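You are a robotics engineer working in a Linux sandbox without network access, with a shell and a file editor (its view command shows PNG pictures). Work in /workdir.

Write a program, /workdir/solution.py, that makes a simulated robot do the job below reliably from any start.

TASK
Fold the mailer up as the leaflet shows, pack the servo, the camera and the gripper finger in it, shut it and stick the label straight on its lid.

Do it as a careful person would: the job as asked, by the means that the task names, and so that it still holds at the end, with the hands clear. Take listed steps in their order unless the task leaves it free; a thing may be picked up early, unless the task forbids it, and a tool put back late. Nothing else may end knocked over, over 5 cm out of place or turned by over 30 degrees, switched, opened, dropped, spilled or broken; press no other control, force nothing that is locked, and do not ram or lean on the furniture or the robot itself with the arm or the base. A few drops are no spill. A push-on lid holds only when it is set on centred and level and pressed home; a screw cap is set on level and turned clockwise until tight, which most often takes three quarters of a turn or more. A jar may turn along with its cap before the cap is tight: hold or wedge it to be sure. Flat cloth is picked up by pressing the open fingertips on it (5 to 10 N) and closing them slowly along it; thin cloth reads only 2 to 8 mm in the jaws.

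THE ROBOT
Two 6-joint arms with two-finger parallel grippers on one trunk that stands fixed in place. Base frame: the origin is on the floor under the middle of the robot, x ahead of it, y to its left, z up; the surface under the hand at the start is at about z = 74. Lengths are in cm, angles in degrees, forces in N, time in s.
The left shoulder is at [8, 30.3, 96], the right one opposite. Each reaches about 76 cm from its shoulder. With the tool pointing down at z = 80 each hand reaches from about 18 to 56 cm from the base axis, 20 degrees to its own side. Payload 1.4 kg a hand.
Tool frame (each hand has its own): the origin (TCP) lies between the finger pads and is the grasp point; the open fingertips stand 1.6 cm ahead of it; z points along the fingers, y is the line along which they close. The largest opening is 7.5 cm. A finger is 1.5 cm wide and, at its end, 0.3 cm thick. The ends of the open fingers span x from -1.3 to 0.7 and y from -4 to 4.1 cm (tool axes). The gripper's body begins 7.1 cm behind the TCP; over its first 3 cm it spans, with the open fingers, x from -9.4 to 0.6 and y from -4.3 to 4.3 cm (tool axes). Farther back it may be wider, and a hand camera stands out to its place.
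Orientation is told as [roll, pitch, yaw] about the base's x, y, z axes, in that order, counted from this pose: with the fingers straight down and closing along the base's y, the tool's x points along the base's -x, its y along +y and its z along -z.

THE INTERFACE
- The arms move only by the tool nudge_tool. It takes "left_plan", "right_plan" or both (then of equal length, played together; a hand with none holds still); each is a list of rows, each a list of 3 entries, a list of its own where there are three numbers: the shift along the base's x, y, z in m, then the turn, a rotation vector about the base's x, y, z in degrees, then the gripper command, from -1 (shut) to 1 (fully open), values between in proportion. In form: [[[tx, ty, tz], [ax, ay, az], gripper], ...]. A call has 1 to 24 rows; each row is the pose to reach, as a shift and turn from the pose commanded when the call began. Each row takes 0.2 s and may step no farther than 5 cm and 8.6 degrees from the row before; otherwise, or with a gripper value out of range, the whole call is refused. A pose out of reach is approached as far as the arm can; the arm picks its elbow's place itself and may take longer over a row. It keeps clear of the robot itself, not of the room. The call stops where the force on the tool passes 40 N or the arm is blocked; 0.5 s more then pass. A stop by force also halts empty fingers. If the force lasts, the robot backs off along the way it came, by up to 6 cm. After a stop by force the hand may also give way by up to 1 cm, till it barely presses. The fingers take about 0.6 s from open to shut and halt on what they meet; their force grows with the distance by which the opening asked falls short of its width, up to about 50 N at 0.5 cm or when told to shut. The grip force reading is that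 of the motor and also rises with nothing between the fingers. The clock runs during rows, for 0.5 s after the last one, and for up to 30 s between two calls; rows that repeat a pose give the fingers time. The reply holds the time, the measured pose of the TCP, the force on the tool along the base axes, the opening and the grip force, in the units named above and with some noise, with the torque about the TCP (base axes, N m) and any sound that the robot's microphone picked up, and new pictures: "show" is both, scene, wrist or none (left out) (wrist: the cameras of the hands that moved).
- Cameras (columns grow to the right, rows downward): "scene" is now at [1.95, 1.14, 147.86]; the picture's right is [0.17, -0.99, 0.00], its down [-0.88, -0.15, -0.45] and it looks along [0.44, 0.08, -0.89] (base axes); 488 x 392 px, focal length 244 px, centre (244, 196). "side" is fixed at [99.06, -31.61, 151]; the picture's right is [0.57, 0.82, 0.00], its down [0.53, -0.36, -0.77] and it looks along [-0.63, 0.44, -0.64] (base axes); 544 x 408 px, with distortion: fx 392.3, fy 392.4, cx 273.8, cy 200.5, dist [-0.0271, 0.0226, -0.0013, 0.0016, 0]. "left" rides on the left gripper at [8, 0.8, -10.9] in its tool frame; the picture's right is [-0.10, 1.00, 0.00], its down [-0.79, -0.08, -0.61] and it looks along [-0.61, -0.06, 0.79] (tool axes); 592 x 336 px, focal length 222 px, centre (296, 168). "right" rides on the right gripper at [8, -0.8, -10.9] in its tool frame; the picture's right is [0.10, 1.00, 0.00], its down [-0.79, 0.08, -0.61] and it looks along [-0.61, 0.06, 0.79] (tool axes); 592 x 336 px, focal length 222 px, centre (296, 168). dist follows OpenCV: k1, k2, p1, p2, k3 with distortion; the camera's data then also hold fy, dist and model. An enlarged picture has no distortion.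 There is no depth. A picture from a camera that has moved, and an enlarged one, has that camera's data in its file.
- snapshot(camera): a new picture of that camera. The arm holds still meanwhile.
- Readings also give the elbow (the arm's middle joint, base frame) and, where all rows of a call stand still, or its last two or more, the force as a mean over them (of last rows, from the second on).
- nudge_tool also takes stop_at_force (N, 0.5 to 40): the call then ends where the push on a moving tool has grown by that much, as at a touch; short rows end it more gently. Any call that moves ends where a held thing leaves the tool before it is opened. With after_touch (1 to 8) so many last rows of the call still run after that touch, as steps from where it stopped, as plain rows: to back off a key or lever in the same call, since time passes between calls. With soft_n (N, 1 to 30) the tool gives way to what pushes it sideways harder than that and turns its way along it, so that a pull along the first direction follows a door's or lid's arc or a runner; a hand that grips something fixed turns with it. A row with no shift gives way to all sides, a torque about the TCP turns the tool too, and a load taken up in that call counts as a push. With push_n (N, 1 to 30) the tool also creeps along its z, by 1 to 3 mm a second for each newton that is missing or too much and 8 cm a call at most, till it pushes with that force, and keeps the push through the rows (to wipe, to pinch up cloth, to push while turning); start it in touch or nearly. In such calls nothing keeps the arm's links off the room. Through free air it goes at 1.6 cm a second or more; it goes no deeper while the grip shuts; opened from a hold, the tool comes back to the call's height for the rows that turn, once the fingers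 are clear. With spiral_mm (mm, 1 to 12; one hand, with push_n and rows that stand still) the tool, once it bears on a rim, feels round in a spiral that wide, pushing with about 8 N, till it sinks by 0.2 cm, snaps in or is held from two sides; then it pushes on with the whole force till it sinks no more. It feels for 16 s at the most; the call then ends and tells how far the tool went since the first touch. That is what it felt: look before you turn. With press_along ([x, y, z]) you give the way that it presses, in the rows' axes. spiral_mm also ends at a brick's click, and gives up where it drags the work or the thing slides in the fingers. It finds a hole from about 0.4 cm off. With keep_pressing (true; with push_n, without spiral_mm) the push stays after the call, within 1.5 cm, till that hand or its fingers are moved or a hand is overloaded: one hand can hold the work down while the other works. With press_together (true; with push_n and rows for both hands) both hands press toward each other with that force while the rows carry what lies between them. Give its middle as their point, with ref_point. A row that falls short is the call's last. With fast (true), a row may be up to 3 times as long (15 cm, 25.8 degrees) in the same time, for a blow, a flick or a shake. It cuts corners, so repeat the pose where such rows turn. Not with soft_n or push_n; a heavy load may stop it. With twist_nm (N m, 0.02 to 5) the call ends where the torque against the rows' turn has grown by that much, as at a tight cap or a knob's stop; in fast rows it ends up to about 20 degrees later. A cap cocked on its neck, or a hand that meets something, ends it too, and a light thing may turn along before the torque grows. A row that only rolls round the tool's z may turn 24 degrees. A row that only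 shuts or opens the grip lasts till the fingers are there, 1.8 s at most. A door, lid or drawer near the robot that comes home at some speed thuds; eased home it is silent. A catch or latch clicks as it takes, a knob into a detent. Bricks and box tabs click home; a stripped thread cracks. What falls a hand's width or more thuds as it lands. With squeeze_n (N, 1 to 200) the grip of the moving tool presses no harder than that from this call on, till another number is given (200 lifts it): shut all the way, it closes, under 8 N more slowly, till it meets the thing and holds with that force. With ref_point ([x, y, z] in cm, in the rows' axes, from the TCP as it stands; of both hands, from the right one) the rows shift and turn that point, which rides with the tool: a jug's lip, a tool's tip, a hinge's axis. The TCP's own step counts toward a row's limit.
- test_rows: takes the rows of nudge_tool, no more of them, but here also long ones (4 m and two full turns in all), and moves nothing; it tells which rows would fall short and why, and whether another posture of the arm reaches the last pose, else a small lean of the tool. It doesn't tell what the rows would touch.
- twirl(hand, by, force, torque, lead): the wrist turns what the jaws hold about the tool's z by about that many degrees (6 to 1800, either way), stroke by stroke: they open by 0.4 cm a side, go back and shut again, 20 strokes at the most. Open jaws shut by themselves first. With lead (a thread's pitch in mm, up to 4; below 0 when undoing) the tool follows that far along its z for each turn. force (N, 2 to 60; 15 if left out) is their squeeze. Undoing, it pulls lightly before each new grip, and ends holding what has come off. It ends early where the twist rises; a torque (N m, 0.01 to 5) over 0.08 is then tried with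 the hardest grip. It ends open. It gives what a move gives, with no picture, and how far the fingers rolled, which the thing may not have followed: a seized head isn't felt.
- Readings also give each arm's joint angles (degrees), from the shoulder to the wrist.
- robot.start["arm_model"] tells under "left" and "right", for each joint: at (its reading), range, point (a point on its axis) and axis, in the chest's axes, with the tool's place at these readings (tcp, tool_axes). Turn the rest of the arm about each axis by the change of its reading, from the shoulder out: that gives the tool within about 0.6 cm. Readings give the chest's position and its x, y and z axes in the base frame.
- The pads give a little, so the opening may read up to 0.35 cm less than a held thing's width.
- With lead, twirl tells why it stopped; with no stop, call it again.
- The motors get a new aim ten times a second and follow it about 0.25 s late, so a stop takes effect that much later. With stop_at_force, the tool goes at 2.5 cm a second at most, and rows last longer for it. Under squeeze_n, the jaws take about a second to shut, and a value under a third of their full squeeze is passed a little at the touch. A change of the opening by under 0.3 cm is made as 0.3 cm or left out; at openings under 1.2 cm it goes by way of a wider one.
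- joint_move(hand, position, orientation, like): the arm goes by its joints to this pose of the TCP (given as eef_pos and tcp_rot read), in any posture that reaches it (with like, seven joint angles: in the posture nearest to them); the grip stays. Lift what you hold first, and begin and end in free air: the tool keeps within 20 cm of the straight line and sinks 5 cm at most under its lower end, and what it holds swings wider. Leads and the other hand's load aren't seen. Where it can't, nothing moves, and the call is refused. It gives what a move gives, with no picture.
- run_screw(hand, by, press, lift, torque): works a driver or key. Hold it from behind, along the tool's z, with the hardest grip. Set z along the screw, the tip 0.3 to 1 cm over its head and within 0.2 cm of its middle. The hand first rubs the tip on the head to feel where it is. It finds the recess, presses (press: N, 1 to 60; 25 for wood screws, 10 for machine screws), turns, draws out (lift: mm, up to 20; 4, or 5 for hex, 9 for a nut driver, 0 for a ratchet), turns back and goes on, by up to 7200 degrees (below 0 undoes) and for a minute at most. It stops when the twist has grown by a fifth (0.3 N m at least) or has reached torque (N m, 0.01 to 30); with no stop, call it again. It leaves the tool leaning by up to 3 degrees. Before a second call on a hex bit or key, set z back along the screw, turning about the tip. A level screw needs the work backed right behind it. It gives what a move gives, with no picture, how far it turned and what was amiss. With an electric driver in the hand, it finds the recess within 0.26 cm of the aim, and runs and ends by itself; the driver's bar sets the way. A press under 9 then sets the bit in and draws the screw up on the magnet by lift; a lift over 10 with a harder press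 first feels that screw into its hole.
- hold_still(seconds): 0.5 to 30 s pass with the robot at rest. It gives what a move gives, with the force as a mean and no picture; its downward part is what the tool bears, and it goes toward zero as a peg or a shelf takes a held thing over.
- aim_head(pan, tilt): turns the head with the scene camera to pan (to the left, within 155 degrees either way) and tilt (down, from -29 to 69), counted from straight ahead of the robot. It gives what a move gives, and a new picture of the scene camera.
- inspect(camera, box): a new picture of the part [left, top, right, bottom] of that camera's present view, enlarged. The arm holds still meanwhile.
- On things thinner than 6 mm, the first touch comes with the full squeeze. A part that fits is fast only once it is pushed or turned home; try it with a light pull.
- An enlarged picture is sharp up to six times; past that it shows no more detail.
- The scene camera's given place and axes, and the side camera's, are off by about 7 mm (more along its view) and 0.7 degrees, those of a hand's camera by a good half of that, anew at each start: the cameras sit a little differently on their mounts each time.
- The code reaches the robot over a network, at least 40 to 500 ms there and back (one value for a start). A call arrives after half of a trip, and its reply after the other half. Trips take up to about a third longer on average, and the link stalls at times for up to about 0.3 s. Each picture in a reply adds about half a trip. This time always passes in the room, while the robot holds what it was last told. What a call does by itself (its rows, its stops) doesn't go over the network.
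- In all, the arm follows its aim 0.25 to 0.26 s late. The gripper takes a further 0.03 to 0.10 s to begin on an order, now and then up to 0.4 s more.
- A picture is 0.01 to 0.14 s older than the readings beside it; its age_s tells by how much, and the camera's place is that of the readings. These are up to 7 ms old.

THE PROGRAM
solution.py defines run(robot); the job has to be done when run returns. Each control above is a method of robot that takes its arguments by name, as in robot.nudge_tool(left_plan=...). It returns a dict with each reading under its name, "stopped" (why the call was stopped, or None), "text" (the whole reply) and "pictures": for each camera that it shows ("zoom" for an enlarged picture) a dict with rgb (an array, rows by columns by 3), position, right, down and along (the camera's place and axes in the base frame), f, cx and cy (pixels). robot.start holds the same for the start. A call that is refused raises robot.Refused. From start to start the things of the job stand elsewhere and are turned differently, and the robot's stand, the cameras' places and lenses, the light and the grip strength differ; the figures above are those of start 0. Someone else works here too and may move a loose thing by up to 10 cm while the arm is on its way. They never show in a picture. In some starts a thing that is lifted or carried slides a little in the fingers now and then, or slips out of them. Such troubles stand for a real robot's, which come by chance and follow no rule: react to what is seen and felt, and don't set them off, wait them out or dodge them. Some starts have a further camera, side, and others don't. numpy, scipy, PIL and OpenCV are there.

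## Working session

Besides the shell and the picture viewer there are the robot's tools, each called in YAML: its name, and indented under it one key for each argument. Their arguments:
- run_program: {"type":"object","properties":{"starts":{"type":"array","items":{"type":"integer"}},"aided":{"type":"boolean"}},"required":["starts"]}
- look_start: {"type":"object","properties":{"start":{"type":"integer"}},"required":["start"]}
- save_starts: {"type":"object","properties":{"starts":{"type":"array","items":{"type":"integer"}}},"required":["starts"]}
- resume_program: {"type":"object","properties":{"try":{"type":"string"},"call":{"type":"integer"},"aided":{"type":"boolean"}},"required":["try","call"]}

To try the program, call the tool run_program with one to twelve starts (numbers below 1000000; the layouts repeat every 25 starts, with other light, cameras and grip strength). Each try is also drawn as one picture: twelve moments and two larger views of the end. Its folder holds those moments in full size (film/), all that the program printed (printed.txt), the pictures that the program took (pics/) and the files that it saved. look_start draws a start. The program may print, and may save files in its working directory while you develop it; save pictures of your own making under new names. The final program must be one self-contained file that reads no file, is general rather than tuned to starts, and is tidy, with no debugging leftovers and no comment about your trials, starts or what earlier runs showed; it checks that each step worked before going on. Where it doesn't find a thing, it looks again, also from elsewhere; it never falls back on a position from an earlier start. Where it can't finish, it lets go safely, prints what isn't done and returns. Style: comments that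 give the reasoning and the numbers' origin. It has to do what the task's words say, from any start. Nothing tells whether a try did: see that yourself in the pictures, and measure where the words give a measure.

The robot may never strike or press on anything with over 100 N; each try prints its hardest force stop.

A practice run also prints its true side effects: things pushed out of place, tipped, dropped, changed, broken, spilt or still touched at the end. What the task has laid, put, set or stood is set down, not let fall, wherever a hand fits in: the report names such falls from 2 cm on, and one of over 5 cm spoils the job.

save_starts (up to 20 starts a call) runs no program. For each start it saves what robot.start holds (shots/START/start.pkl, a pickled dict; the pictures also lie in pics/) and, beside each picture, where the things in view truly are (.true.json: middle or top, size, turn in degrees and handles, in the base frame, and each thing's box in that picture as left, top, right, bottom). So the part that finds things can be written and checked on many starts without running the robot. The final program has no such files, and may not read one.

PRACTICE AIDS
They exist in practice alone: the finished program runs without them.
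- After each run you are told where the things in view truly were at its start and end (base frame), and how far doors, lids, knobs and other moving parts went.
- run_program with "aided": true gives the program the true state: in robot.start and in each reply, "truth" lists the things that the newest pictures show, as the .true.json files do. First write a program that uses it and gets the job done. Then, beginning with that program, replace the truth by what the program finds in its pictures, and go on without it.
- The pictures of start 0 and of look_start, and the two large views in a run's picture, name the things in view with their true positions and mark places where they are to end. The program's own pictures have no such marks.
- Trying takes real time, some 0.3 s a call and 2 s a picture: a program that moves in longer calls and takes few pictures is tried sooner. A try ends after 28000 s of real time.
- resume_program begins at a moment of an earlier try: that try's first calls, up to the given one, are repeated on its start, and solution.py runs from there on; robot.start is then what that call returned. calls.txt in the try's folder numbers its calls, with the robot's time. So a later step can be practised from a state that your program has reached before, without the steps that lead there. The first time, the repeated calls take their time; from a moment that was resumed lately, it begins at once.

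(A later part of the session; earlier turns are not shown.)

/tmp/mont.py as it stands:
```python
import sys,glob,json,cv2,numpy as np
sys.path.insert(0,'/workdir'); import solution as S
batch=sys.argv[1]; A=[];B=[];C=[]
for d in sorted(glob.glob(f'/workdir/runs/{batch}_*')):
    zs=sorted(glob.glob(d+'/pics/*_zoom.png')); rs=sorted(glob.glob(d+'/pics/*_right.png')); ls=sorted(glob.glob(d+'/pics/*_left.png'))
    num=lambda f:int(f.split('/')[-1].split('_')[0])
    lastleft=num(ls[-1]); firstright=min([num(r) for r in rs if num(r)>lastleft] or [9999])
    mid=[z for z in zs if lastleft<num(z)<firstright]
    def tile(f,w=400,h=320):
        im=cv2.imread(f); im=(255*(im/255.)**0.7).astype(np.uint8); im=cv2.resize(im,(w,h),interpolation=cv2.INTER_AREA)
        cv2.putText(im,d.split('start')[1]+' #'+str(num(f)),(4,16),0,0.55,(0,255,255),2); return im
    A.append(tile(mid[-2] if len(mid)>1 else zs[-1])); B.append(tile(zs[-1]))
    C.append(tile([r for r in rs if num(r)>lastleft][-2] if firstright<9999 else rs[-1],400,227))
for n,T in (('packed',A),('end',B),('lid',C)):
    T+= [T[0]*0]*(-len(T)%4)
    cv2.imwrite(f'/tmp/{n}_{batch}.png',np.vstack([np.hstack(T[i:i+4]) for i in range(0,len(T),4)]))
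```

run_program:
  starts: [375,376,377,379,389,391,392,396,397,399]
  aided: false

```text
start 375: the program ran to its end; ended at 767 s after 604 calls; force stops 0; side effects: none; picture: runs/123_start375/film.png
truly, at the start (base frame, cm): mailer middle [29.7, 6.8, 74.1], turned -85.0 degrees; servo middle [48.8, 37.9, 74.9], turned -69.0 degrees; mailer inside top [30.1, 6.8, 74.3], turned -85.0 degrees; camera middle [38.9, 36.8, 74.9], turned -149.0 degrees; gripper finger middle [41.4, 46.7, 74.9], turned -156.0 degrees; label middle [41.7, -27.7, 81.5], turned -99.0 degrees; mailer front wall middle [20.2, 5.9, 74.1], turned to 0.0 degrees (shut 90.0, open 0.0); mailer right outer wall middle [30.8, -6.4, 74.1], turned to 0.0 degrees (shut 90.0, open 0.0); mailer left inner wall middle [27.8, 27.4, 74.1], turned to 0.0 degrees (shut 90.0, open 0.0); mailer right front ear middle [21.4, -6.3, 74.1], turned to 0.0 degrees (shut 90.0, open 0.0); mailer left wall top middle [28.1, 23.7, 74.1], turned to 0.0 degrees (shut 90.0, open 0.0); mailer right wall top middle [31.2, -10.1, 74.1], turned to 0.0 degrees (shut 90.0, open 0.0); mailer left back ear middle [38.0, 19.8, 74.1], turned to 0.0 degrees (shut 90.0, open 0.0); mailer back wall middle [39.2, 7.6, 74.1], turned to -0.0 degrees (shut 90.0, open 0.0); mailer right back ear middle [40.1, -4.6, 74.1], turned to 0.0 degrees (shut 90.0, open 0.0); mailer left outer wall middle [28.5, 20.0, 74.1], turned to 0.0 degrees (shut 90.0, open 0.0)
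truly, at the end (base frame, cm): mailer middle [41.8, 1.4, 74.1], turned -81.0 degrees; servo middle [40.3, 6.2, 75.2], turned 7.0 degrees; mailer inside top [42.2, 1.4, 74.3], turned -81.0 degrees; camera middle [41.3, -3.5, 75.2], turned -176.0 degrees; gripper finger middle [41.3, 0.9, 75.2], turned -170.0 degrees; label middle [42.5, -0.7, 80.9], turned -81.0 degrees; label feeder middle [46.0, -28.4, 77.7], turned -99.0 degrees; mailer left wall top middle [40.3, 10.8, 81.0], turned to 89.2 degrees (shut 90.0, open 0.0); mailer left front ear middle [36.9, 10.3, 77.5], turned to 89.5 degrees (shut 90.0, open 0.0); mailer left outer wall middle [40.3, 11.1, 77.6], turned to 89.6 degrees (shut 90.0, open 0.0); mailer left lid wing middle [40.5, 10.0, 78.2], turned to 88.7 degrees (shut 90.0, open 0.0); mailer left inner wall middle [40.4, 10.4, 77.6], turned to 90.6 degrees (shut 90.0, open 0.0); mailer right wall top middle [43.2, -8.0, 81.0], turned to 88.4 degrees (shut 90.0, open 0.0); mailer left back ear middle [43.6, 11.3, 77.4], turned to 89.6 degrees (shut 90.0, open 0.0); mailer right front ear middle [39.8, -8.5, 77.5], turned to 89.5 degrees (shut 90.0, open 0.0); mailer right outer wall middle [43.3, -8.4, 77.6], turned to 89.6 degrees (shut 90.0, open 0.0)
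truly, parts that move: mailer front wall turns from 90 (shut) to 0 (open) degrees: 0 at the start, 0 to 152.5 on the way, 89.2 at the end; mailer right outer wall turns from 90 (shut) to 0 (open) degrees: 0 at the start, -0.1 to 90.4 on the way, 89.6 at the end; mailer left inner wall turns from 90 (shut) to 0 (open) degrees: 0 at the start, 0 to 138.4 on the way, 90.6 at the end; mailer right front ear turns from 90 (shut) to 0 (open) degrees: 0 at the start, -46 to 172 on the way, 89.5 at the end; mailer left wall top turns from 90 (shut) to 0 (open) degrees: 0 at the start, -1.9 to 91.4 on the way, 89.2 at the end; mailer right wall top turns from 90 (shut) to 0 (open) degrees: 0 at the start, -1.4 to 91.1 on the way, 88.4 at the end; mailer left back ear turns from 90 (shut) to 0 (open) degrees: 0 at the start, 0 to 172 on the way, 89.6 at the end; mailer back wall turns from 90 (shut) to 0 (open) degrees: -0 at the start, -0.1 to 91.9 on the way, 91.1 at the end
The mailer is folded, packed, shut and labelled.

start 376: the program ran to its end; ended at 1023 s after 584 calls; force stops 0; side effects: none; picture: runs/123_start376/film.png
truly, at the start (base frame, cm): mailer middle [47.2, -1.9, 74.1], turned -158.0 degrees; servo middle [35.4, 14.1, 74.9], turned 149.0 degrees; mailer inside top [47.3, -2.3, 74.3], turned -158.0 degrees; camera middle [39.6, 45.6, 74.9], turned 102.0 degrees; gripper finger middle [42.2, 35.6, 74.9], turned -24.0 degrees; label middle [35.0, -35.0, 81.5], turned -111.0 degrees; label feeder middle [39.0, -36.5, 77.7], turned -111.0 degrees; mailer front wall middle [43.7, 6.9, 74.1], turned to 0.0 degrees (shut 90.0, open 0.0); mailer right front ear middle [32.3, 2.3, 74.1], turned to -0.0 degrees (shut 90.0,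 open 0.0); mailer right lid wing middle [43.8, -23.7, 74.1], turned to 0.0 degrees (shut 90.0, open 0.0); mailer left front ear middle [55.1, 11.4, 74.1], turned to -0.0 degrees (shut 90.0, open 0.0); mailer right back ear middle [39.3, -15.2, 74.1], turned to 0.0 degrees (shut 90.0, open 0.0); mailer tuck flap middle [57.6, -27.9, 74.1], turned to -0.0 degrees (shut 90.0, open 0.0); mailer right outer wall middle [34.9, -6.8, 74.1], turned to 0.0 degrees (shut 90.0, open 0.0); mailer right inner wall middle [28.0, -9.6, 74.1], turned to 0.0 degrees (shut 90.0, open 0.0); mailer right wall top middle [31.4, -8.2, 74.1], turned to 0.0 degrees (shut 90.0, open 0.0)
truly, at the end (base frame, cm): mailer middle [42.1, 1.9, 74.1], turned -79.0 degrees; servo middle [39.8, 5.9, 75.2], turned -167.0 degrees; mailer inside top [42.5, 2.0, 74.3], turned -79.0 degrees; camera middle [42.6, -2.9, 75.2], turned 10.0 degrees; gripper finger middle [42.6, 1.5, 75.2], turned 12.0 degrees; label middle [37.5, -36.1, 81.5], turned -108.0 degrees; label feeder middle [39.0, -36.5, 77.7], turned -111.0 degrees; mailer left wall top middle [40.3, 11.3, 81.0], turned to 89.1 degrees (shut 90.0, open 0.0); mailer left front ear middle [36.9, 10.6, 77.5], turned to 89.5 degrees (shut 90.0, open 0.0); mailer left outer wall middle [40.2, 11.6, 77.6], turned to 89.6 degrees (shut 90.0, open 0.0); mailer left lid wing middle [40.5, 10.5, 78.2], turned to 89.1 degrees (shut 90.0, open 0.0); mailer left inner wall middle [40.4, 10.9, 77.6], turned to 90.4 degrees (shut 90.0, open 0.0); mailer left back ear middle [43.6, 11.9, 77.4], turned to 89.6 degrees (shut 90.0, open 0.0); mailer right wall top middle [43.8, -7.4, 81.0], turned to 89.7 degrees (shut 90.0, open 0.0); mailer right front ear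 middle [40.5, -8.1, 77.5], turned to 89.5 degrees (shut 90.0, open 0.0); mailer right outer wall middle [43.9, -7.7, 77.6], turned to 89.6 degrees (shut 90.0, open 0.0)
truly, parts that move: mailer front wall turns from 90 (shut) to 0 (open) degrees: 0 at the start, 0 to 153 on the way, 89.2 at the end; mailer right front ear turns from 90 (shut) to 0 (open) degrees: -0 at the start, -47 to 172 on the way, 89.5 at the end; mailer right lid wing turns from 90 (shut) to 0 (open) degrees: 0 at the start, -3.1 to 95.4 on the way, 89.1 at the end; mailer left front ear turns from 90 (shut) to 0 (open) degrees: -0 at the start, -47 to 172 on the way, 89.5 at the end; mailer right back ear turns from 90 (shut) to 0 (open) degrees: 0 at the start, 0 to 172 on the way, 89.6 at the end; mailer tuck flap turns from 90 (shut) to 0 (open) degrees: -0 at the start, -1 to 118.4 on the way, 88.5 at the end; mailer right outer wall turns from 90 (shut) to 0 (open) degrees: 0 at the start, -0.1 to 90.4 on the way, 89.6 at the end; mailer right inner wall turns from 90 (shut) to 0 (open) degrees: 0 at the start, 0 to 134.9 on the way, 89.8 at the end
Trouble in sticking the label on: the label is not in the hand.
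Trouble in sticking the label on: a pose is out of reach.
Trouble in sticking the label on: a pose is out of reach.
Not done: sticking the label on.

start 377: the program ran to its end; ended at 897 s after 569 calls; force stops 0; side effects: none; picture: runs/123_start377/film.png
truly, at the start (base frame, cm): mailer middle [47.7, -8.1, 74.1], turned 33.0 degrees; servo middle [38.4, 31.2, 74.9], turned 81.0 degrees; mailer inside top [47.4, -7.7, 74.3], turned 33.0 degrees; camera middle [51.1, 39.9, 74.9], turned 95.0 degrees; gripper finger middle [62.5, 33.1, 74.9], turned 26.0 degrees; label middle [65.7, -31.1, 81.5], turned -82.0 degrees; mailer left back ear middle [32.3, -6.9, 74.1], turned to 0.0 degrees (shut 90.0, open 0.0); mailer left outer wall middle [36.6, -15.3, 74.1], turned to -0.0 degrees (shut 90.0, open 0.0); mailer left wall top middle [33.4, -17.3, 74.1], turned to -0.0 degrees (shut 90.0, open 0.0); mailer left inner wall middle [30.4, -19.4, 74.1], turned to -0.0 degrees (shut 90.0, open 0.0); mailer left lid wing middle [27.9, 1.7, 74.1], turned to 0.0 degrees (shut 90.0, open 0.0); mailer back wall middle [42.4, 0.0, 74.1], turned to -0.0 degrees (shut 90.0, open 0.0); mailer left front ear middle [42.6, -22.6, 74.1], turned to -0.0 degrees (shut 90.0, open 0.0); mailer lid middle [37.3, 7.8, 74.1], turned to -0.0 degrees (shut 90.0, open 0.0); mailer front wall middle [52.9, -16.0, 74.1], turned to 0.0 degrees (shut 90.0, open 0.0); mailer tuck flap middle [32.4, 15.4, 74.1], turned to -0.0 degrees (shut 90.0, open 0.0)
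truly, at the end (base frame, cm): mailer middle [43.1, 1.5, 74.1], turned -80.0 degrees; servo middle [41.7, 6.3, 75.2], turned 10.0 degrees; mailer inside top [43.5, 1.6, 74.3], turned -80.0 degrees; camera middle [43.7, -3.2, 75.2], turned 9.0 degrees; gripper finger middle [43.6, 1.0, 75.2], turned 11.0 degrees; label middle [43.6, -0.4, 80.9], turned -80.0 degrees; mailer left wall top middle [41.5, 10.9, 81.0], turned to 88.9 degrees (shut 90.0, open 0.0); mailer left front ear middle [38.1, 10.3, 77.5], turned to 89.5 degrees (shut 90.0, open 0.0); mailer left outer wall middle [41.4, 11.2, 77.6], turned to 89.6 degrees (shut 90.0, open 0.0); mailer left lid wing middle [41.7, 10.1, 78.2], turned to 88.8 degrees (shut 90.0, open 0.0); mailer left inner wall middle [41.5, 10.5, 77.6], turned to 90.7 degrees (shut 90.0, open 0.0); mailer right wall top middle [44.7, -7.9, 81.0], turned to 89.3 degrees (shut 90.0, open 0.0); mailer right front ear middle [41.4, -8.5, 77.5], turned to 89.6 degrees (shut 90.0, open 0.0); mailer left back ear middle [44.8, 11.4, 77.4], turned to 89.6 degrees (shut 90.0, open 0.0); mailer right outer wall middle [44.8, -8.2, 77.6], turned to 89.6 degrees (shut 90.0, open 0.0); mailer right lid wing middle [44.7, -7.1, 78.2], turned to 88.8 degrees (shut 90.0, open 0.0)
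truly, parts that move: mailer left back ear turns from 90 (shut) to 0 (open) degrees: 0 at the start, 0 to 172 on the way, 89.6 at the end; mailer left outer wall turns from 90 (shut) to 0 (open) degrees: -0 at the start, -0.1 to 90.4 on the way, 89.6 at the end; mailer left wall top turns from 90 (shut) to 0 (open) degrees: -0 at the start, -2.3 to 91.1 on the way, 88.9 at the end; mailer left inner wall turns from 90 (shut) to 0 (open) degrees: -0 at the start, -0 to 140.6 on the way, 90.7 at the end; mailer left lid wing turns from 90 (shut) to 0 (open) degrees: 0 at the start, 0 to 94.8 on the way, 88.8 at the end; mailer back wall turns from 90 (shut) to 0 (open) degrees: -0 at the start, -0.1 to 91.1 on the way, 91.1 at the end; mailer left front ear turns from 90 (shut) to 0 (open) degrees: -0 at the start, -34.7 to 172 on the way, 89.5 at the end; mailer lid turns from 90 (shut) to 0 (open) degrees: -0 at the start, -0.2 to 91.1 on the way, 91.1 at the end
The mailer is folded, packed, shut and labelled.

start 379: the program ran to its end; ended at 849 s after 560 calls; force stops 1, the hardest at 40 N; side effects: none; picture: runs/123_start379/film.png
truly, at the start (base frame, cm): mailer middle [40.9, -19.2, 74.1], turned -27.0 degrees; servo middle [41.3, 38.5, 74.9], turned -83.0 degrees; mailer inside top [41.1, -18.8, 74.3], turned -27.0 degrees; camera middle [48.1, 17.0, 74.9], turned 27.0 degrees; gripper finger middle [38.4, 17.7, 74.9], turned -131.0 degrees; label middle [53.2, -42.4, 81.5], turned -105.0 degrees; mailer left outer wall middle [29.1, -13.2, 74.1], turned to 0.0 degrees (shut 90.0, open 0.0); mailer left wall top middle [25.8, -11.5, 74.1], turned to 0.0 degrees (shut 90.0, open 0.0); mailer left back ear middle [34.3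, -5.2, 74.1], turned to 0.0 degrees (shut 90.0, open 0.0); mailer left inner wall middle [22.5, -9.8, 74.1], turned to 0.0 degrees (shut 90.0, open 0.0); mailer left front ear middle [25.8, -22.0, 74.1], turned to -0.0 degrees (shut 90.0, open 0.0); mailer back wall middle [45.3, -10.6, 74.1], turned to -0.0 degrees (shut 90.0, open 0.0); mailer front wall middle [36.6, -27.7, 74.1], turned to 0.0 degrees (shut 90.0, open 0.0); mailer left lid wing middle [39.5, 2.9, 74.1], turned to 0.0 degrees (shut 90.0, open 0.0); mailer lid middle [49.5, -2.3, 74.1], turned to -0.0 degrees (shut 90.0, open 0.0); mailer right outer wall middle [52.8, -25.1, 74.1], turned to 0.0 degrees (shut 90.0, open 0.0)
truly, at the end (base frame, cm): mailer middle [42.0, 0.3, 74.1], turned -82.0 degrees; servo middle [40.5, 5.1, 75.2], turned 8.0 degrees; mailer inside top [42.4, 0.4, 74.3], turned -82.0 degrees; camera middle [41.7, -4.7, 75.2], turned 7.0 degrees; gripper finger middle [42.0, -0.3, 75.2], turned -170.0 degrees; label middle [42.9, -1.8, 80.9], turned -81.0 degrees; mailer left wall top middle [40.7, 9.7, 81.0], turned to 89.2 degrees (shut 90.0, open 0.0); mailer left front ear middle [37.3, 9.3, 77.5], turned to 89.6 degrees (shut 90.0, open 0.0); mailer right wall top middle [43.3, -9.1, 81.0], turned to 89.4 degrees (shut 90.0, open 0.0); mailer right front ear middle [39.9, -9.6, 77.5], turned to 89.6 degrees (shut 90.0, open 0.0); mailer left outer wall middle [40.6, 10.1, 77.6], turned to 89.6 degrees (shut 90.0, open 0.0); label feeder middle [57.4, -43.5, 77.7], turned -105.0 degrees; mailer left lid wing middle [40.9, 9.0, 78.2], turned to 88.6 degrees (shut 90.0, open 0.0); mailer left inner wall middle [40.7, 9.4, 77.6], turned to 90.7 degrees (shut 90.0, open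 0.0); mailer right outer wall middle [43.4, -9.4, 77.6], turned to 89.6 degrees (shut 90.0, open 0.0); mailer left back ear middle [44.0, 10.2, 77.4], turned to 89.6 degrees (shut 90.0, open 0.0)
truly, parts that move: mailer left outer wall turns from 90 (shut) to 0 (open) degrees: 0 at the start, -0.1 to 90.4 on the way, 89.6 at the end; mailer left wall top turns from 90 (shut) to 0 (open) degrees: 0 at the start, -2.3 to 91.2 on the way, 89.2 at the end; mailer left back ear turns from 90 (shut) to 0 (open) degrees: 0 at the start, -0.1 to 171.7 on the way, 89.6 at the end; mailer left inner wall turns from 90 (shut) to 0 (open) degrees: 0 at the start, -0.1 to 140.7 on the way, 90.7 at the end; mailer left front ear turns from 90 (shut) to 0 (open) degrees: -0 at the start, -52.1 to 172 on the way, 89.6 at the end; mailer back wall turns from 90 (shut) to 0 (open) degrees: -0 at the start, -0 to 91.1 on the way, 91.1 at the end; mailer front wall turns from 90 (shut) to 0 (open) degrees: 0 at the start, 0 to 154.4 on the way, 89.3 at the end; mailer left lid wing turns from 90 (shut) to 0 (open) degrees: 0 at the start, -0.1 to 94.2 on the way, 88.6 at the end
Trouble in laying the blank straight: a move ended early: stopped in row 14 (left hand): the force on the tool passed its limit at 40 N (the readings are from after the stop); the commanded pose is now the measured one.
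The mailer is folded, packed, shut and labelled.

start 389: the program ran to its end; ended at 752 s after 533 calls; force stops 0; side effects: none; picture: runs/123_start389/film.png
truly, at the start (base frame, cm): mailer middle [36.4, 0.5, 74.1], turned -78.0 degrees; servo middle [47.9, 34.4, 74.9], turned 139.0 degrees; mailer inside top [36.8, 0.6, 74.3], turned -78.0 degrees; camera middle [28.0, 34.9, 74.9], turned 90.0 degrees; gripper finger middle [36.7, 31.0, 74.9], turned 34.0 degrees; label middle [60.9, -36.9, 81.5], turned -127.0 degrees; mailer left inner wall middle [31.9, 20.7, 74.1], turned to 0.0 degrees (shut 90.0, open 0.0); mailer left wall top middle [32.7, 17.1, 74.1], turned to 0.0 degrees (shut 90.0, open 0.0); mailer front wall middle [27.1, -1.5, 74.1], turned to 0.0 degrees (shut 90.0, open 0.0); mailer left outer wall middle [33.5, 13.4, 74.1], turned to 0.0 degrees (shut 90.0, open 0.0); mailer right front ear middle [29.8, -13.5, 74.1], turned to -0.0 degrees (shut 90.0, open 0.0); mailer left back ear middle [42.9, 14.5, 74.1], turned to 0.0 degrees (shut 90.0, open 0.0); mailer left front ear middle [24.6, 10.4, 74.1], turned to -0.0 degrees (shut 90.0, open 0.0); mailer right outer wall middle [39.3, -12.4, 74.1], turned to 0.0 degrees (shut 90.0, open 0.0); mailer right wall top middle [40.1, -16.1, 74.1], turned to 0.0 degrees (shut 90.0, open 0.0); mailer right inner wall middle [40.9, -19.7, 74.1], turned to 0.0 degrees (shut 90.0, open 0.0)
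truly, at the end (base frame, cm): mailer middle [42.8, 0.6, 74.1], turned -81.0 degrees; servo middle [40.8, 4.8, 75.2], turned -171.0 degrees; mailer inside top [43.2, 0.7, 74.3], turned -81.0 degrees; camera middle [43.4, -4.2, 75.2], turned 10.0 degrees; gripper finger middle [43.6, 0.0, 75.2], turned 9.0 degrees; label middle [43.8, -2.0, 80.9], turned -79.0 degrees; mailer left wall top middle [41.3, 10.0, 81.0], turned to 89.2 degrees (shut 90.0, open 0.0); mailer left front ear middle [37.9, 9.5, 77.5], turned to 89.5 degrees (shut 90.0, open 0.0); mailer left outer wall middle [41.3, 10.3, 77.6], turned to 89.6 degrees (shut 90.0, open 0.0); mailer right wall top middle [44.3, -8.8, 81.0], turned to 88.3 degrees (shut 90.0, open 0.0); mailer right front ear middle [40.9, -9.3, 77.5], turned to 89.5 degrees (shut 90.0, open 0.0); mailer left lid wing middle [41.5, 9.3, 78.2], turned to 88.9 degrees (shut 90.0, open 0.0); mailer left inner wall middle [41.4, 9.6, 77.6], turned to 90.5 degrees (shut 90.0, open 0.0); mailer left back ear middle [44.6, 10.5, 77.4], turned to 89.6 degrees (shut 90.0, open 0.0); mailer right outer wall middle [44.4, -9.1, 77.6], turned to 89.6 degrees (shut 90.0, open 0.0); mailer right lid wing middle [44.3, -8.0, 78.2], turned to 88.8 degrees (shut 90.0, open 0.0)
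truly, parts that move: mailer left inner wall turns from 90 (shut) to 0 (open) degrees: 0 at the start, 0 to 140.6 on the way, 90.5 at the end; mailer left wall top turns from 90 (shut) to 0 (open) degrees: 0 at the start, -2.4 to 91.3 on the way, 89.2 at the end; mailer front wall turns from 90 (shut) to 0 (open) degrees: 0 at the start, 0 to 152.1 on the way, 89.3 at the end; mailer left outer wall turns from 90 (shut) to 0 (open) degrees: 0 at the start, -0.1 to 90.4 on the way, 89.6 at the end; mailer right front ear turns from 90 (shut) to 0 (open) degrees: -0 at the start, -44.1 to 172 on the way, 89.5 at the end; mailer left back ear turns from 90 (shut) to 0 (open) degrees: 0 at the start, 0 to 172 on the way, 89.6 at the end; mailer left front ear turns from 90 (shut) to 0 (open) degrees: -0 at the start, -44.1 to 172 on the way, 89.5 at the end; mailer right outer wall turns from 90 (shut) to 0 (open) degrees: 0 at the start, -0.1 to 90.4 on the way, 89.6 at the end
The mailer is folded, packed, shut and labelled.

start 391: the program ran to its end; ended at 824 s after 558 calls; force stops 0; side effects: none; picture: runs/123_start391/film.png
truly, at the start (base frame, cm): mailer middle [47.6, -10.9, 74.1], turned -113.0 degrees; servo middle [41.4, 41.0, 74.9], turned 12.0 degrees; mailer inside top [48.0, -11.1, 74.3], turned -113.0 degrees; camera middle [39.4, 15.8, 74.9], turned 131.0 degrees; gripper finger middle [53.7, 34.1, 74.9], turned -50.0 degrees; label middle [56.3, -36.9, 81.5], turned -120.0 degrees; mailer left front ear middle [43.6, 4.0, 74.1], turned to -0.0 degrees (shut 90.0, open 0.0); mailer right inner wall middle [39.7, -30.0, 74.1], turned to 0.0 degrees (shut 90.0, open 0.0); mailer right wall top middle [41.1, -26.6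, 74.1], turned to 0.0 degrees (shut 90.0, open 0.0); mailer left inner wall middle [55.6, 8.2, 74.1], turned to 0.0 degrees (shut 90.0, open 0.0); mailer left wall top middle [54.1, 4.8, 74.1], turned to 0.0 degrees (shut 90.0, open 0.0); mailer left outer wall middle [52.7, 1.3, 74.1], turned to 0.0 degrees (shut 90.0, open 0.0); mailer right outer wall middle [42.5, -23.1, 74.1], turned to 0.0 degrees (shut 90.0, open 0.0); mailer right front ear middle [34.2, -18.6, 74.1], turned to -0.0 degrees (shut 90.0, open 0.0); mailer front wall middle [38.8, -7.3, 74.1], turned to 0.0 degrees (shut 90.0, open 0.0); mailer right back ear middle [51.6, -25.8, 74.1], turned to 0.0 degrees (shut 90.0, open 0.0)
truly, at the end (base frame, cm): mailer middle [41.5, -0.3, 74.1], turned -79.0 degrees; servo middle [39.7, 4.5, 75.2], turned 10.0 degrees; mailer inside top [41.9, -0.2, 74.3], turned -79.0 degrees; camera middle [42.1, -5.2, 75.2], turned -169.0 degrees; gripper finger middle [42.4, -1.1, 75.2], turned 11.0 degrees; label middle [42.4, -2.7, 81.0], turned -78.0 degrees; mailer left wall top middle [39.7, 9.0, 81.0], turned to 89.1 degrees (shut 90.0, open 0.0); mailer right wall top middle [43.3, -9.7, 81.0], turned to 88.5 degrees (shut 90.0, open 0.0); mailer right front ear middle [40.0, -10.3, 77.5], turned to 89.5 degrees (shut 90.0, open 0.0); mailer left front ear middle [36.3, 8.4, 77.5], turned to 89.6 degrees (shut 90.0, open 0.0); mailer left outer wall middle [39.6, 9.4, 77.6], turned to 89.6 degrees (shut 90.0, open 0.0); mailer left inner wall middle [39.7, 8.7, 77.6], turned to 91.3 degrees (shut 90.0, open 0.0); mailer left lid wing middle [39.9, 8.3, 78.2], turned to 88.1 degrees (shut 90.0, open 0.0); mailer right outer wall middle [43.4, -10.0, 77.6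], turned to 89.6 degrees (shut 90.0, open 0.0); mailer left back ear middle [42.9, 9.7, 77.4], turned to 89.6 degrees (shut 90.0, open 0.0); mailer right lid wing middle [43.3, -8.9, 78.2], turned to 88.3 degrees (shut 90.0, open 0.0)
truly, parts that move: mailer left front ear turns from 90 (shut) to 0 (open) degrees: -0 at the start, -35.5 to 172 on the way, 89.6 at the end; mailer right inner wall turns from 90 (shut) to 0 (open) degrees: 0 at the start, 0 to 132.3 on the way, 91.6 at the end; mailer right wall top turns from 90 (shut) to 0 (open) degrees: 0 at the start, -2 to 91.1 on the way, 88.5 at the end; mailer left inner wall turns from 90 (shut) to 0 (open) degrees: 0 at the start, 0 to 140.6 on the way, 91.3 at the end; mailer left wall top turns from 90 (shut) to 0 (open) degrees: 0 at the start, -2 to 91.8 on the way, 89.1 at the end; mailer left outer wall turns from 90 (shut) to 0 (open) degrees: 0 at the start, -0.1 to 90.4 on the way, 89.6 at the end; mailer right outer wall turns from 90 (shut) to 0 (open) degrees: 0 at the start, -0.1 to 90.4 on the way, 89.6 at the end; mailer right front ear turns from 90 (shut) to 0 (open) degrees: -0 at the start, -35.5 to 172 on the way, 89.5 at the end
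Trouble in laying the blank straight: a move ended early: stopped in row 1 (left hand): the held thing left the tool; the commanded pose is now the measured one.
The mailer is folded, packed, shut and labelled.

start 392: the program ran to its end; ended at 847 s after 597 calls; force stops 0; side effects: none; picture: runs/123_start392/film.png
truly, at the start (base frame, cm): mailer middle [52.0, -23.9, 74.1], turned 22.0 degrees; servo middle [28.2, 13.5, 74.9], turned -163.0 degrees; mailer inside top [51.8, -23.6, 74.3], turned 22.0 degrees; camera middle [45.5, 13.7, 74.9], turned 113.0 degrees; gripper finger middle [40.7, 31.3, 74.9], turned 42.0 degrees; label middle [43.3, -46.0, 81.5], turned -120.0 degrees; mailer left back ear middle [37.1, -19.7, 74.1], turned to 0.0 degrees (shut 90.0, open 0.0); mailer left lid wing middle [34.5, -10.4, 74.1], turned to 0.0 degrees (shut 90.0, open 0.0); mailer left inner wall middle [32.8, -31.6, 74.1], turned to 0.0 degrees (shut 90.0, open 0.0); mailer left wall top middle [36.2, -30.2, 74.1], turned to 0.0 degrees (shut 90.0, open 0.0); mailer left outer wall middle [39.7, -28.8, 74.1], turned to 0.0 degrees (shut 90.0, open 0.0); mailer back wall middle [48.4, -15.1, 74.1], turned to -0.0 degrees (shut 90.0, open 0.0); mailer lid middle [45.0, -6.3, 74.1], turned to -0.0 degrees (shut 90.0, open 0.0); light switch rocker middle [55.0, 48.4, 119.3], turned to 7.0 degrees (shut -7.0, open 7.0); mailer left front ear middle [44.1, -37.2, 74.1], turned to -0.0 degrees (shut 90.0, open 0.0); mailer tuck flap middle [41.6, 2.1, 74.1], turned to -0.0 degrees (shut 90.0, open 0.0)
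truly, at the end (base frame, cm): mailer middle [41.5, 1.4, 74.1], turned -82.0 degrees; servo middle [39.4, 5.5, 75.2], turned -172.0 degrees; mailer inside top [41.9, 1.4, 74.3], turned -82.0 degrees; camera middle [41.6, -3.4, 75.2], turned -173.0 degrees; gripper finger middle [42.0, 1.1, 75.2], turned 8.0 degrees; label middle [42.1, -0.8, 81.0], turned -81.0 degrees; label feeder middle [47.0, -48.2, 77.7], turned -120.0 degrees; light switch rocker middle [55.0, 48.4, 119.3], turned to 7.0 degrees (shut -7.0, open 7.0); mailer left wall top middle [40.2, 10.8, 81.0], turned to 87.8 degrees (shut 90.0, open 0.0); mailer left front ear middle [36.8, 10.4, 77.5], turned to 89.6 degrees (shut 90.0, open 0.0); mailer left outer wall middle [40.2, 11.2, 77.6], turned to 89.6 degrees (shut 90.0, open 0.0); mailer left lid wing middle [40.4, 10.1, 78.2], turned to 88.7 degrees (shut 90.0, open 0.0); mailer left inner wall middle [40.3, 10.5, 77.6], turned to 91.9 degrees (shut 90.0, open 0.0); mailer right wall top middle [42.8, -8.0, 81.0], turned to 89.0 degrees (shut 90.0, open 0.0); mailer left back ear middle [43.5, 11.3, 77.4], turned to 89.6 degrees (shut 90.0, open 0.0); mailer right front ear middle [39.4, -8.5, 77.5], turned to 89.5 degrees (shut 90.0, open 0.0)
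truly, parts that move: mailer left back ear turns from 90 (shut) to 0 (open) degrees: 0 at the start, -0.1 to 172 on the way, 89.6 at the end; mailer left lid wing turns from 90 (shut) to 0 (open) degrees: 0 at the start, -0.1 to 95.2 on the way, 88.7 at the end; mailer left inner wall turns from 90 (shut) to 0 (open) degrees: 0 at the start, 0 to 139.2 on the way, 91.9 at the end; mailer left wall top turns from 90 (shut) to 0 (open) degrees: 0 at the start, -1.3 to 90.6 on the way, 87.8 at the end; mailer left outer wall turns from 90 (shut) to 0 (open) degrees: 0 at the start, 0 to 90.4 on the way, 89.6 at the end; mailer back wall turns from 90 (shut) to 0 (open) degrees: -0 at the start, -0.1 to 91.1 on the way, 91.1 at the end; mailer lid turns from 90 (shut) to 0 (open) degrees: -0 at the start, -0.3 to 91.1 on the way, 91.1 at the end; light switch rocker turns from -7 (shut) to 7 (open) degrees: 7 at the start, 7 to 7 on the way, 7 at the end
The mailer is folded, packed, shut and labelled.

start 396: the program ran to its end; ended at 1238 s after 685 calls; force stops 0; side effects: none; picture: runs/123_start396/film.png
truly, at the start (base frame, cm): mailer middle [53.3, -4.4, 74.1], turned 141.0 degrees; servo middle [58.1, 19.0, 74.9], turned 118.0 degrees; mailer inside top [53.0, -4.7, 74.3], turned 141.0 degrees; camera middle [44.2, 28.8, 74.9], turned 86.0 degrees; gripper finger middle [34.3, 21.2, 74.9], turned 70.0 degrees; label middle [40.0, -48.2, 81.5], turned -77.0 degrees; mailer right lid wing middle [32.6, -12.2, 74.1], turned to 0.0 degrees (shut 90.0, open 0.0); mailer right back ear middle [37.8, -4.1, 74.1], turned to 0.0 degrees (shut 90.0, open 0.0); mailer lid middle [41.4, -19.2, 74.1], turned to -0.0 degrees (shut 90.0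, open 0.0); mailer tuck flap middle [35.8, -26.2, 74.1], turned to -0.0 degrees (shut 90.0, open 0.0); mailer back wall middle [47.3, -11.9, 74.1], turned to -0.0 degrees (shut 90.0, open 0.0); mailer right outer wall middle [43.0, 3.9, 74.1], turned to 0.0 degrees (shut 90.0, open 0.0); mailer right wall top middle [40.1, 6.2, 74.1], turned to 0.0 degrees (shut 90.0, open 0.0); mailer right inner wall middle [37.2, 8.5, 74.1], turned to 0.0 degrees (shut 90.0, open 0.0); mailer left lid wing middle [50.1, -26.3, 74.1], turned to 0.0 degrees (shut 90.0, open 0.0); mailer left back ear middle [56.9, -19.5, 74.1], turned to 0.0 degrees (shut 90.0, open 0.0)
truly, at the end (base frame, cm): mailer middle [40.7, 0.7, 74.1], turned -80.0 degrees; servo middle [38.7, 4.8, 75.2], turned -171.0 degrees; mailer inside top [41.1, 0.8, 74.3], turned -80.0 degrees; camera middle [40.0, -4.4, 75.2], turned 8.0 degrees; gripper finger middle [41.3, 0.2, 75.2], turned 9.0 degrees; label middle [42.0, -1.4, 80.9], turned -79.0 degrees; label feeder middle [44.2, -47.2, 77.7], turned -77.0 degrees; mailer left wall top middle [39.0, 10.1, 81.0], turned to 88.1 degrees (shut 90.0, open 0.0); mailer left front ear middle [35.7, 9.5, 77.5], turned to 89.5 degrees (shut 90.0, open 0.0); mailer left outer wall middle [39.0, 10.4, 77.6], turned to 89.6 degrees (shut 90.0, open 0.0); mailer left lid wing middle [39.2, 9.4, 78.2], turned to 88.6 degrees (shut 90.0, open 0.0); mailer left inner wall middle [39.1, 9.7, 77.6], turned to 91.8 degrees (shut 90.0, open 0.0); mailer right wall top middle [42.4, -8.6, 81.0], turned to 87.8 degrees (shut 90.0, open 0.0); mailer right front ear middle [39.0, -9.2, 77.5], turned to 89.5 degrees (shut 90.0, open 0.0); mailer left back ear middle [42.3,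 10.7, 77.4], turned to 89.6 degrees (shut 90.0, open 0.0); light switch rocker middle [60.0, 53.4, 119.3], turned to 7.0 degrees (shut -7.0, open 7.0)
truly, parts that move: mailer right lid wing turns from 90 (shut) to 0 (open) degrees: 0 at the start, -0.4 to 94.8 on the way, 88.5 at the end; mailer right back ear turns from 90 (shut) to 0 (open) degrees: 0 at the start, -0.1 to 172 on the way, 89.6 at the end; mailer lid turns from 90 (shut) to 0 (open) degrees: -0 at the start, -0.8 to 91.2 on the way, 91.2 at the end; mailer tuck flap turns from 90 (shut) to 0 (open) degrees: -0 at the start, -1.7 to 122.7 on the way, 88.4 at the end; mailer back wall turns from 90 (shut) to 0 (open) degrees: -0 at the start, -0.1 to 91.1 on the way, 91 at the end; mailer right outer wall turns from 90 (shut) to 0 (open) degrees: 0 at the start, -0.1 to 90.5 on the way, 89.6 at the end; mailer right wall top turns from 90 (shut) to 0 (open) degrees: 0 at the start, -2.6 to 90.7 on the way, 87.8 at the end; mailer right inner wall turns from 90 (shut) to 0 (open) degrees: 0 at the start, 0 to 135.6 on the way, 92.1 at the end
The mailer is folded, packed, shut and labelled.

start 397: the program ran to its end; ended at 1189 s after 651 calls; force stops 0; side effects: none; picture: runs/123_start397/film.png
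truly, at the start (base frame, cm): mailer middle [44.3, 1.6, 74.1], turned 39.0 degrees; servo middle [52.9, 26.7, 74.9], turned 112.0 degrees; mailer inside top [44.0, 1.9, 74.3], turned 39.0 degrees; camera middle [35.6, 40.3, 74.9], turned 45.0 degrees; gripper finger middle [51.3, 42.6, 74.9], turned 87.0 degrees; label middle [48.4, -27.1, 81.5], turned -126.0 degrees; mailer tuck flap middle [26.6, 23.3, 74.1], turned to -0.0 degrees (shut 90.0, open 0.0); mailer right lid wing middle [41.0, 23.5, 74.1], turned to 0.0 degrees (shut 90.0, open 0.0); mailer lid middle [32.3, 16.3, 74.1], turned to -0.0 degrees (shut 90.0, open 0.0); label feeder middle [51.9, -29.7, 77.7], turned -126.0 degrees; mailer right back ear middle [47.8, 16.7, 74.1], turned to 0.0 degrees (shut 90.0, open 0.0); mailer back wall middle [38.2, 9.0, 74.1], turned to -0.0 degrees (shut 90.0, open 0.0); mailer left lid wing middle [23.6, 9.2, 74.1], turned to 0.0 degrees (shut 90.0, open 0.0); mailer left inner wall middle [28.3, -11.4, 74.1], turned to 0.0 degrees (shut 90.0, open 0.0); mailer left front ear middle [40.8, -13.4, 74.1], turned to -0.0 degrees (shut 90.0, open 0.0); mailer left back ear middle [28.8, 1.2, 74.1], turned to 0.0 degrees (shut 90.0, open 0.0)
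truly, at the end (base frame, cm): mailer middle [42.3, 1.8, 74.1], turned -80.0 degrees; servo middle [40.1, 5.9, 75.2], turned -170.0 degrees; mailer inside top [42.7, 1.8, 74.3], turned -80.0 degrees; camera middle [42.9, -2.9, 75.2], turned 10.0 degrees; gripper finger middle [43.3, 1.5, 75.2], turned 10.0 degrees; label middle [43.3, -0.6, 80.9], turned -79.0 degrees; mailer left wall top middle [40.6, 11.1, 81.0], turned to 88.5 degrees (shut 90.0, open 0.0); label feeder middle [51.9, -29.7, 77.7], turned -126.0 degrees; mailer left front ear middle [37.2, 10.5, 77.5], turned to 89.6 degrees (shut 90.0, open 0.0); mailer left outer wall middle [40.5, 11.5, 77.6], turned to 89.6 degrees (shut 90.0, open 0.0); mailer left lid wing middle [40.8, 10.4, 78.2], turned to 88.5 degrees (shut 90.0, open 0.0); mailer left inner wall middle [40.6, 10.8, 77.6], turned to 91.4 degrees (shut 90.0, open 0.0); mailer left back ear middle [43.8, 11.7, 77.4], turned to 89.6 degrees (shut 90.0, open 0.0); mailer right wall top middle [44.0, -7.6, 81.0], turned to 89.7 degrees (shut 90.0, open 0.0); mailer right front ear middle [40.6, -8.2, 77.5], turned to 89.6 degrees (shut 90.0, open 0.0); mailer right outer wall middle [44.0, -7.9, 77.6], turned to 89.6 degrees (shut 90.0, open 0.0)
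truly, parts that move: mailer tuck flap turns from 90 (shut) to 0 (open) degrees: -0 at the start, -0.2 to 119.9 on the way, 88.5 at the end; mailer right lid wing turns from 90 (shut) to 0 (open) degrees: 0 at the start, -3.2 to 95.6 on the way, 88.6 at the end; mailer lid turns from 90 (shut) to 0 (open) degrees: -0 at the start, -1.1 to 91.1 on the way, 91.1 at the end; mailer right back ear turns from 90 (shut) to 0 (open) degrees: 0 at the start, 0 to 172 on the way, 89.6 at the end; mailer back wall turns from 90 (shut) to 0 (open) degrees: -0 at the start, -0.1 to 91.8 on the way, 91.1 at the end; mailer left lid wing turns from 90 (shut) to 0 (open) degrees: 0 at the start, 0 to 93.7 on the way, 88.5 at the end; mailer left inner wall turns from 90 (shut) to 0 (open) degrees: 0 at the start, 0 to 138.7 on the way, 91.4 at the end; mailer left front ear turns from 90 (shut) to 0 (open) degrees: -0 at the start, -33.9 to 172 on the way, 89.6 at the end
The mailer is folded, packed, shut and labelled.

start 399: the program ran to its end; ended at 954 s after 602 calls; force stops 0; side effects: none; picture: runs/123_start399/film.png
truly, at the start (base frame, cm): mailer middle [39.1, -2.2, 74.1], turned -78.0 degrees; servo middle [55.0, 25.8, 74.9], turned 162.0 degrees; mailer inside top [39.5, -2.1, 74.3], turned -78.0 degrees; camera middle [33.8, 30.9, 74.9], turned 19.0 degrees; gripper finger middle [60.8, 35.9, 74.9], turned 12.0 degrees; label middle [53.6, -38.6, 81.5], turned -93.0 degrees; mailer front wall middle [29.8, -4.2, 74.1], turned to 0.0 degrees (shut 90.0, open 0.0); mailer left front ear middle [27.3, 7.8, 74.1], turned to -0.0 degrees (shut 90.0, open 0.0); mailer right front ear middle [32.5, -16.1, 74.1], turned to -0.0 degrees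 (shut 90.0, open 0.0); mailer left outer wall middle [36.3, 10.8, 74.1], turned to 0.0 degrees (shut 90.0, open 0.0); mailer right outer wall middle [41.9, -15.1, 74.1], turned to 0.0 degrees (shut 90.0, open 0.0); mailer left wall top middle [35.5, 14.4, 74.1], turned to 0.0 degrees (shut 90.0, open 0.0); mailer right wall top middle [42.7, -18.8, 74.1], turned to 0.0 degrees (shut 90.0, open 0.0); mailer back wall middle [48.5, -0.1, 74.1], turned to -0.0 degrees (shut 90.0, open 0.0); mailer left inner wall middle [34.7, 18.0, 74.1], turned to 0.0 degrees (shut 90.0, open 0.0); mailer right inner wall middle [43.5, -22.3, 74.1], turned to 0.0 degrees (shut 90.0, open 0.0)
truly, at the end (base frame, cm): mailer middle [41.0, -0.3, 74.1], turned -80.0 degrees; servo middle [39.0, 3.9, 75.2], turned -170.0 degrees; mailer inside top [41.4, -0.3, 74.3], turned -80.0 degrees; gripper finger middle [42.3, -0.7, 75.2], turned 9.0 degrees; label middle [42.0, -2.8, 80.9], turned -79.0 degrees; mailer left wall top middle [39.4, 9.0, 81.0], turned to 88.3 degrees (shut 90.0, open 0.0); mailer right wall top middle [42.7, -9.7, 81.0], turned to 88.2 degrees (shut 90.0, open 0.0); mailer right front ear middle [39.3, -10.3, 77.5], turned to 89.5 degrees (shut 90.0, open 0.0); mailer left front ear middle [36.0, 8.4, 77.5], turned to 89.5 degrees (shut 90.0, open 0.0); mailer left outer wall middle [39.3, 9.4, 77.6], turned to 89.6 degrees (shut 90.0, open 0.0); mailer left inner wall middle [39.4, 8.7, 77.6], turned to 91.3 degrees (shut 90.0, open 0.0); mailer left lid wing middle [39.6, 8.3, 78.2], turned to 88.9 degrees (shut 90.0, open 0.0); mailer right outer wall middle [42.8, -10.0, 77.6], turned to 89.6 degrees (shut 90.0, open 0.0); label feeder middle [57.9, -38.8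, 77.7], turned -93.0 degrees; mailer right lid wing middle [42.6, -9.0, 78.2], turned to 88.1 degrees (shut 90.0, open 0.0); mailer right inner wall middle [42.6, -9.4, 77.6], turned to 92.2 degrees (shut 90.0, open 0.0)
truly, parts that move: mailer front wall turns from 90 (shut) to 0 (open) degrees: 0 at the start, 0 to 154.9 on the way, 89.3 at the end; mailer left front ear turns from 90 (shut) to 0 (open) degrees: -0 at the start, -53.3 to 172 on the way, 89.5 at the end; mailer right front ear turns from 90 (shut) to 0 (open) degrees: -0 at the start, -53.3 to 172 on the way, 89.5 at the end; mailer left outer wall turns from 90 (shut) to 0 (open) degrees: 0 at the start, -0.1 to 90.4 on the way, 89.6 at the end; mailer right outer wall turns from 90 (shut) to 0 (open) degrees: 0 at the start, -0.1 to 90.4 on the way, 89.6 at the end; mailer left wall top turns from 90 (shut) to 0 (open) degrees: 0 at the start, -2.3 to 90.8 on the way, 88.3 at the end; mailer right wall top turns from 90 (shut) to 0 (open) degrees: 0 at the start, -2 to 90.8 on the way, 88.2 at the end; mailer back wall turns from 90 (shut) to 0 (open) degrees: -0 at the start, -0 to 91.1 on the way, 91.1 at the end
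The mailer is folded, packed, shut and labelled.
```

```bash
cd /workdir; python3 /tmp/mont.py 123; ls runs/123_start376/pics | grep png | tail -14 | tr '\n' ' '; tail -62 runs/123_start376/calls.txt | tr '\n' ';'; sed -n '/^def spot_label/,$p' src/p2.py
```

```text
589_scene.png 590_zoom.png 592_right.png 606_zoom.png 609_zoom.png 612_zoom.png 622_scene.png 623_zoom.png 625_scene.png 626_scene.png 627_zoom.png 628_scene.png 632_scene.png 633_zoom.png 523 929.1 s nudge_tool;524 931.1 s nudge_tool;525 932.9 s nudge_tool;526 935.6 s nudge_tool;527 936.1 s inspect;528 937.2 s snapshot;529 939.3 s nudge_tool;530 942.1 s nudge_tool;531 946.1 s nudge_tool;532 948.3 s nudge_tool;533 950.7 s nudge_tool;534 953.7 s nudge_tool;535 954.2 s inspect;536 955.3 s snapshot;537 956.8 s snapshot;538 957.9 s inspect;539 961.0 s nudge_tool;540 961.5 s snapshot;541 962.2 s test_rows;542 963.5 s nudge_tool;543 964.0 s test_rows;544 965.3 s nudge_tool;545 965.7 s test_rows;546 967.5 s nudge_tool;547 970.3 s nudge_tool;548 970.8 s test_rows;549 973.4 s nudge_tool;550 973.8 s test_rows;551 977.6 s nudge_tool;552 979.2 s nudge_tool;553 981.6 s nudge_tool;554 982.0 s inspect;555 983.1 s test_rows;556 985.5 s nudge_tool;557 986.0 s inspect;558 987.0 s test_rows;559 988.4 s nudge_tool;560 988.8 s inspect;561 990.9 s nudge_tool;562 991.3 s test_rows;563 992.9 s nudge_tool;564 994.3 s nudge_tool;565 995.7 s nudge_tool;566 996.2 s test_rows;567 997.5 s nudge_tool;568 998.9 s nudge_tool;569 1002.7 s nudge_tool;570 1003.2 s snapshot;571 1004.3 s inspect;572 1005.9 s nudge_tool;573 1007.5 s aim_head;574 1008.2 s snapshot;575 1009.4 s inspect;576 1011.2 s aim_head;577 1013.1 s nudge_tool;578 1014.7 s nudge_tool;579 1016.4 s nudge_tool;580 1016.8 s snapshot;581 1018.0 s inspect;582 1020.0 s nudge_tool;583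 1021.6 s nudge_tool;584 1023.3 s nudge_tool;def spot_label(view, low, high):
    """The label's frame on its feeder, to half a centimetre, and its score, from 0 to about 2."""
    chart = Chart(low, high, 0.4, LABEL_LEVEL)
    colour = view.from_above(chart)

    def score_at(yaw):
        label, feeder = (stamp([outline], yaw, chart.cell, 32) for outline in (LABEL, FEEDER))
        return overlap(colour['white'], label) + overlap(colour['dark'] | ~colour['white'] & ~colour['table']
                                                         & ~colour['card'] & colour['seen'], feeder * (1 - label))

    score, frame = best_match(chart, range(0, 360, 6), score_at)
    return score, pose([0, 0, LABEL_LEVEL - TABLE]) @ frame


def fit_label(view, frame, rise):
    """Fits a label's frame to its bright edge; its height may be off by about `rise`.

    Also gives the share of its edge that agrees to 1.5 pixels.
    """
    _, point, way = along_edges([np.array(LABEL, float)], 0.3)
    spread = vec(1, 1, 8, rise)

    def state(x):
        return pose(frame[:3, 3] + x[[0, 1, 3]], turn(Z, x[2]) @ frame[:3, :3])

    def errors(x):
        return np.r_[((view.project(apply(state(x), point)) - edge) * normal).sum(1)[clear], x / spread]

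    x = np.zeros(4)
    bright = np.nan_to_num(view.light * np.minimum(view.blue, 1))
    for reach in (0.9, 0.5, 0.3):
        pixel, ahead, outside = (view.project(apply(state(x), point + d))
                                 for d in (0, 0.05 * way, reach * np.cross(way, Z)))
        normal = (ahead - pixel)[:, ::-1] * [-1, 1]
        normal /= np.linalg.norm(normal, axis=1)[:, None]
        steps = np.linspace(-1, 1, 41)
        line = pixel[:, None] + steps[:, None] * (outside - pixel)[:, None]
        profile = np.nan_to_num(view.sample(bright, line))
        fall = np.clip(profile[:, :-1] - profile[:, 1:], 0, None) ** 3
        clear = profile[:, :20].max(1) > 1.25 * profile[:, 20:].min(1)
        edge = ((line[:, 1:] + line[:, :-1]) / 2 * fall[..., None]).sum(1) / (fall.sum(1)[:, None] + 1e-12)
        x = least_squares(errors, x, loss='cauchy', f_scale=4 * reach, x_scale=spread).x
    return state(x), (np.abs(errors(x)[:-4]) < 1.5).sum() / len(point)


def spot_held_label(view, frame):
    """fit_label for a label that may lie 2 cm and 24 degrees from `frame`."""
    inside = raised(list(itertools.product(np.linspace(-2.7, 2.7, 7), np.linspace(-1, 3.7, 6))), 0)

    def whiteness(F):
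        return view.colours(view.project(apply(F, inside)))['silver'].mean()

    guesses = [pose(frame[:3, 3] + u * frame[:3, 0] + v * frame[:3, 1], turn(Z, yaw) @ frame[:3, :3])
               for u, v, yaw in itertools.product(np.linspace(-2, 2, 9), (0, -0.7, 0.7, -1.4), range(-24, 25, 8))]
    guesses.sort(key=lambda F: 0.002 * apart(F, frame)[1] + 0.02 * apart(F, frame)[0] - whiteness(F))
    return max((fit_label(view, F, 0.003) for F in guesses[:3]), key=lambda fit: fit[1])
```

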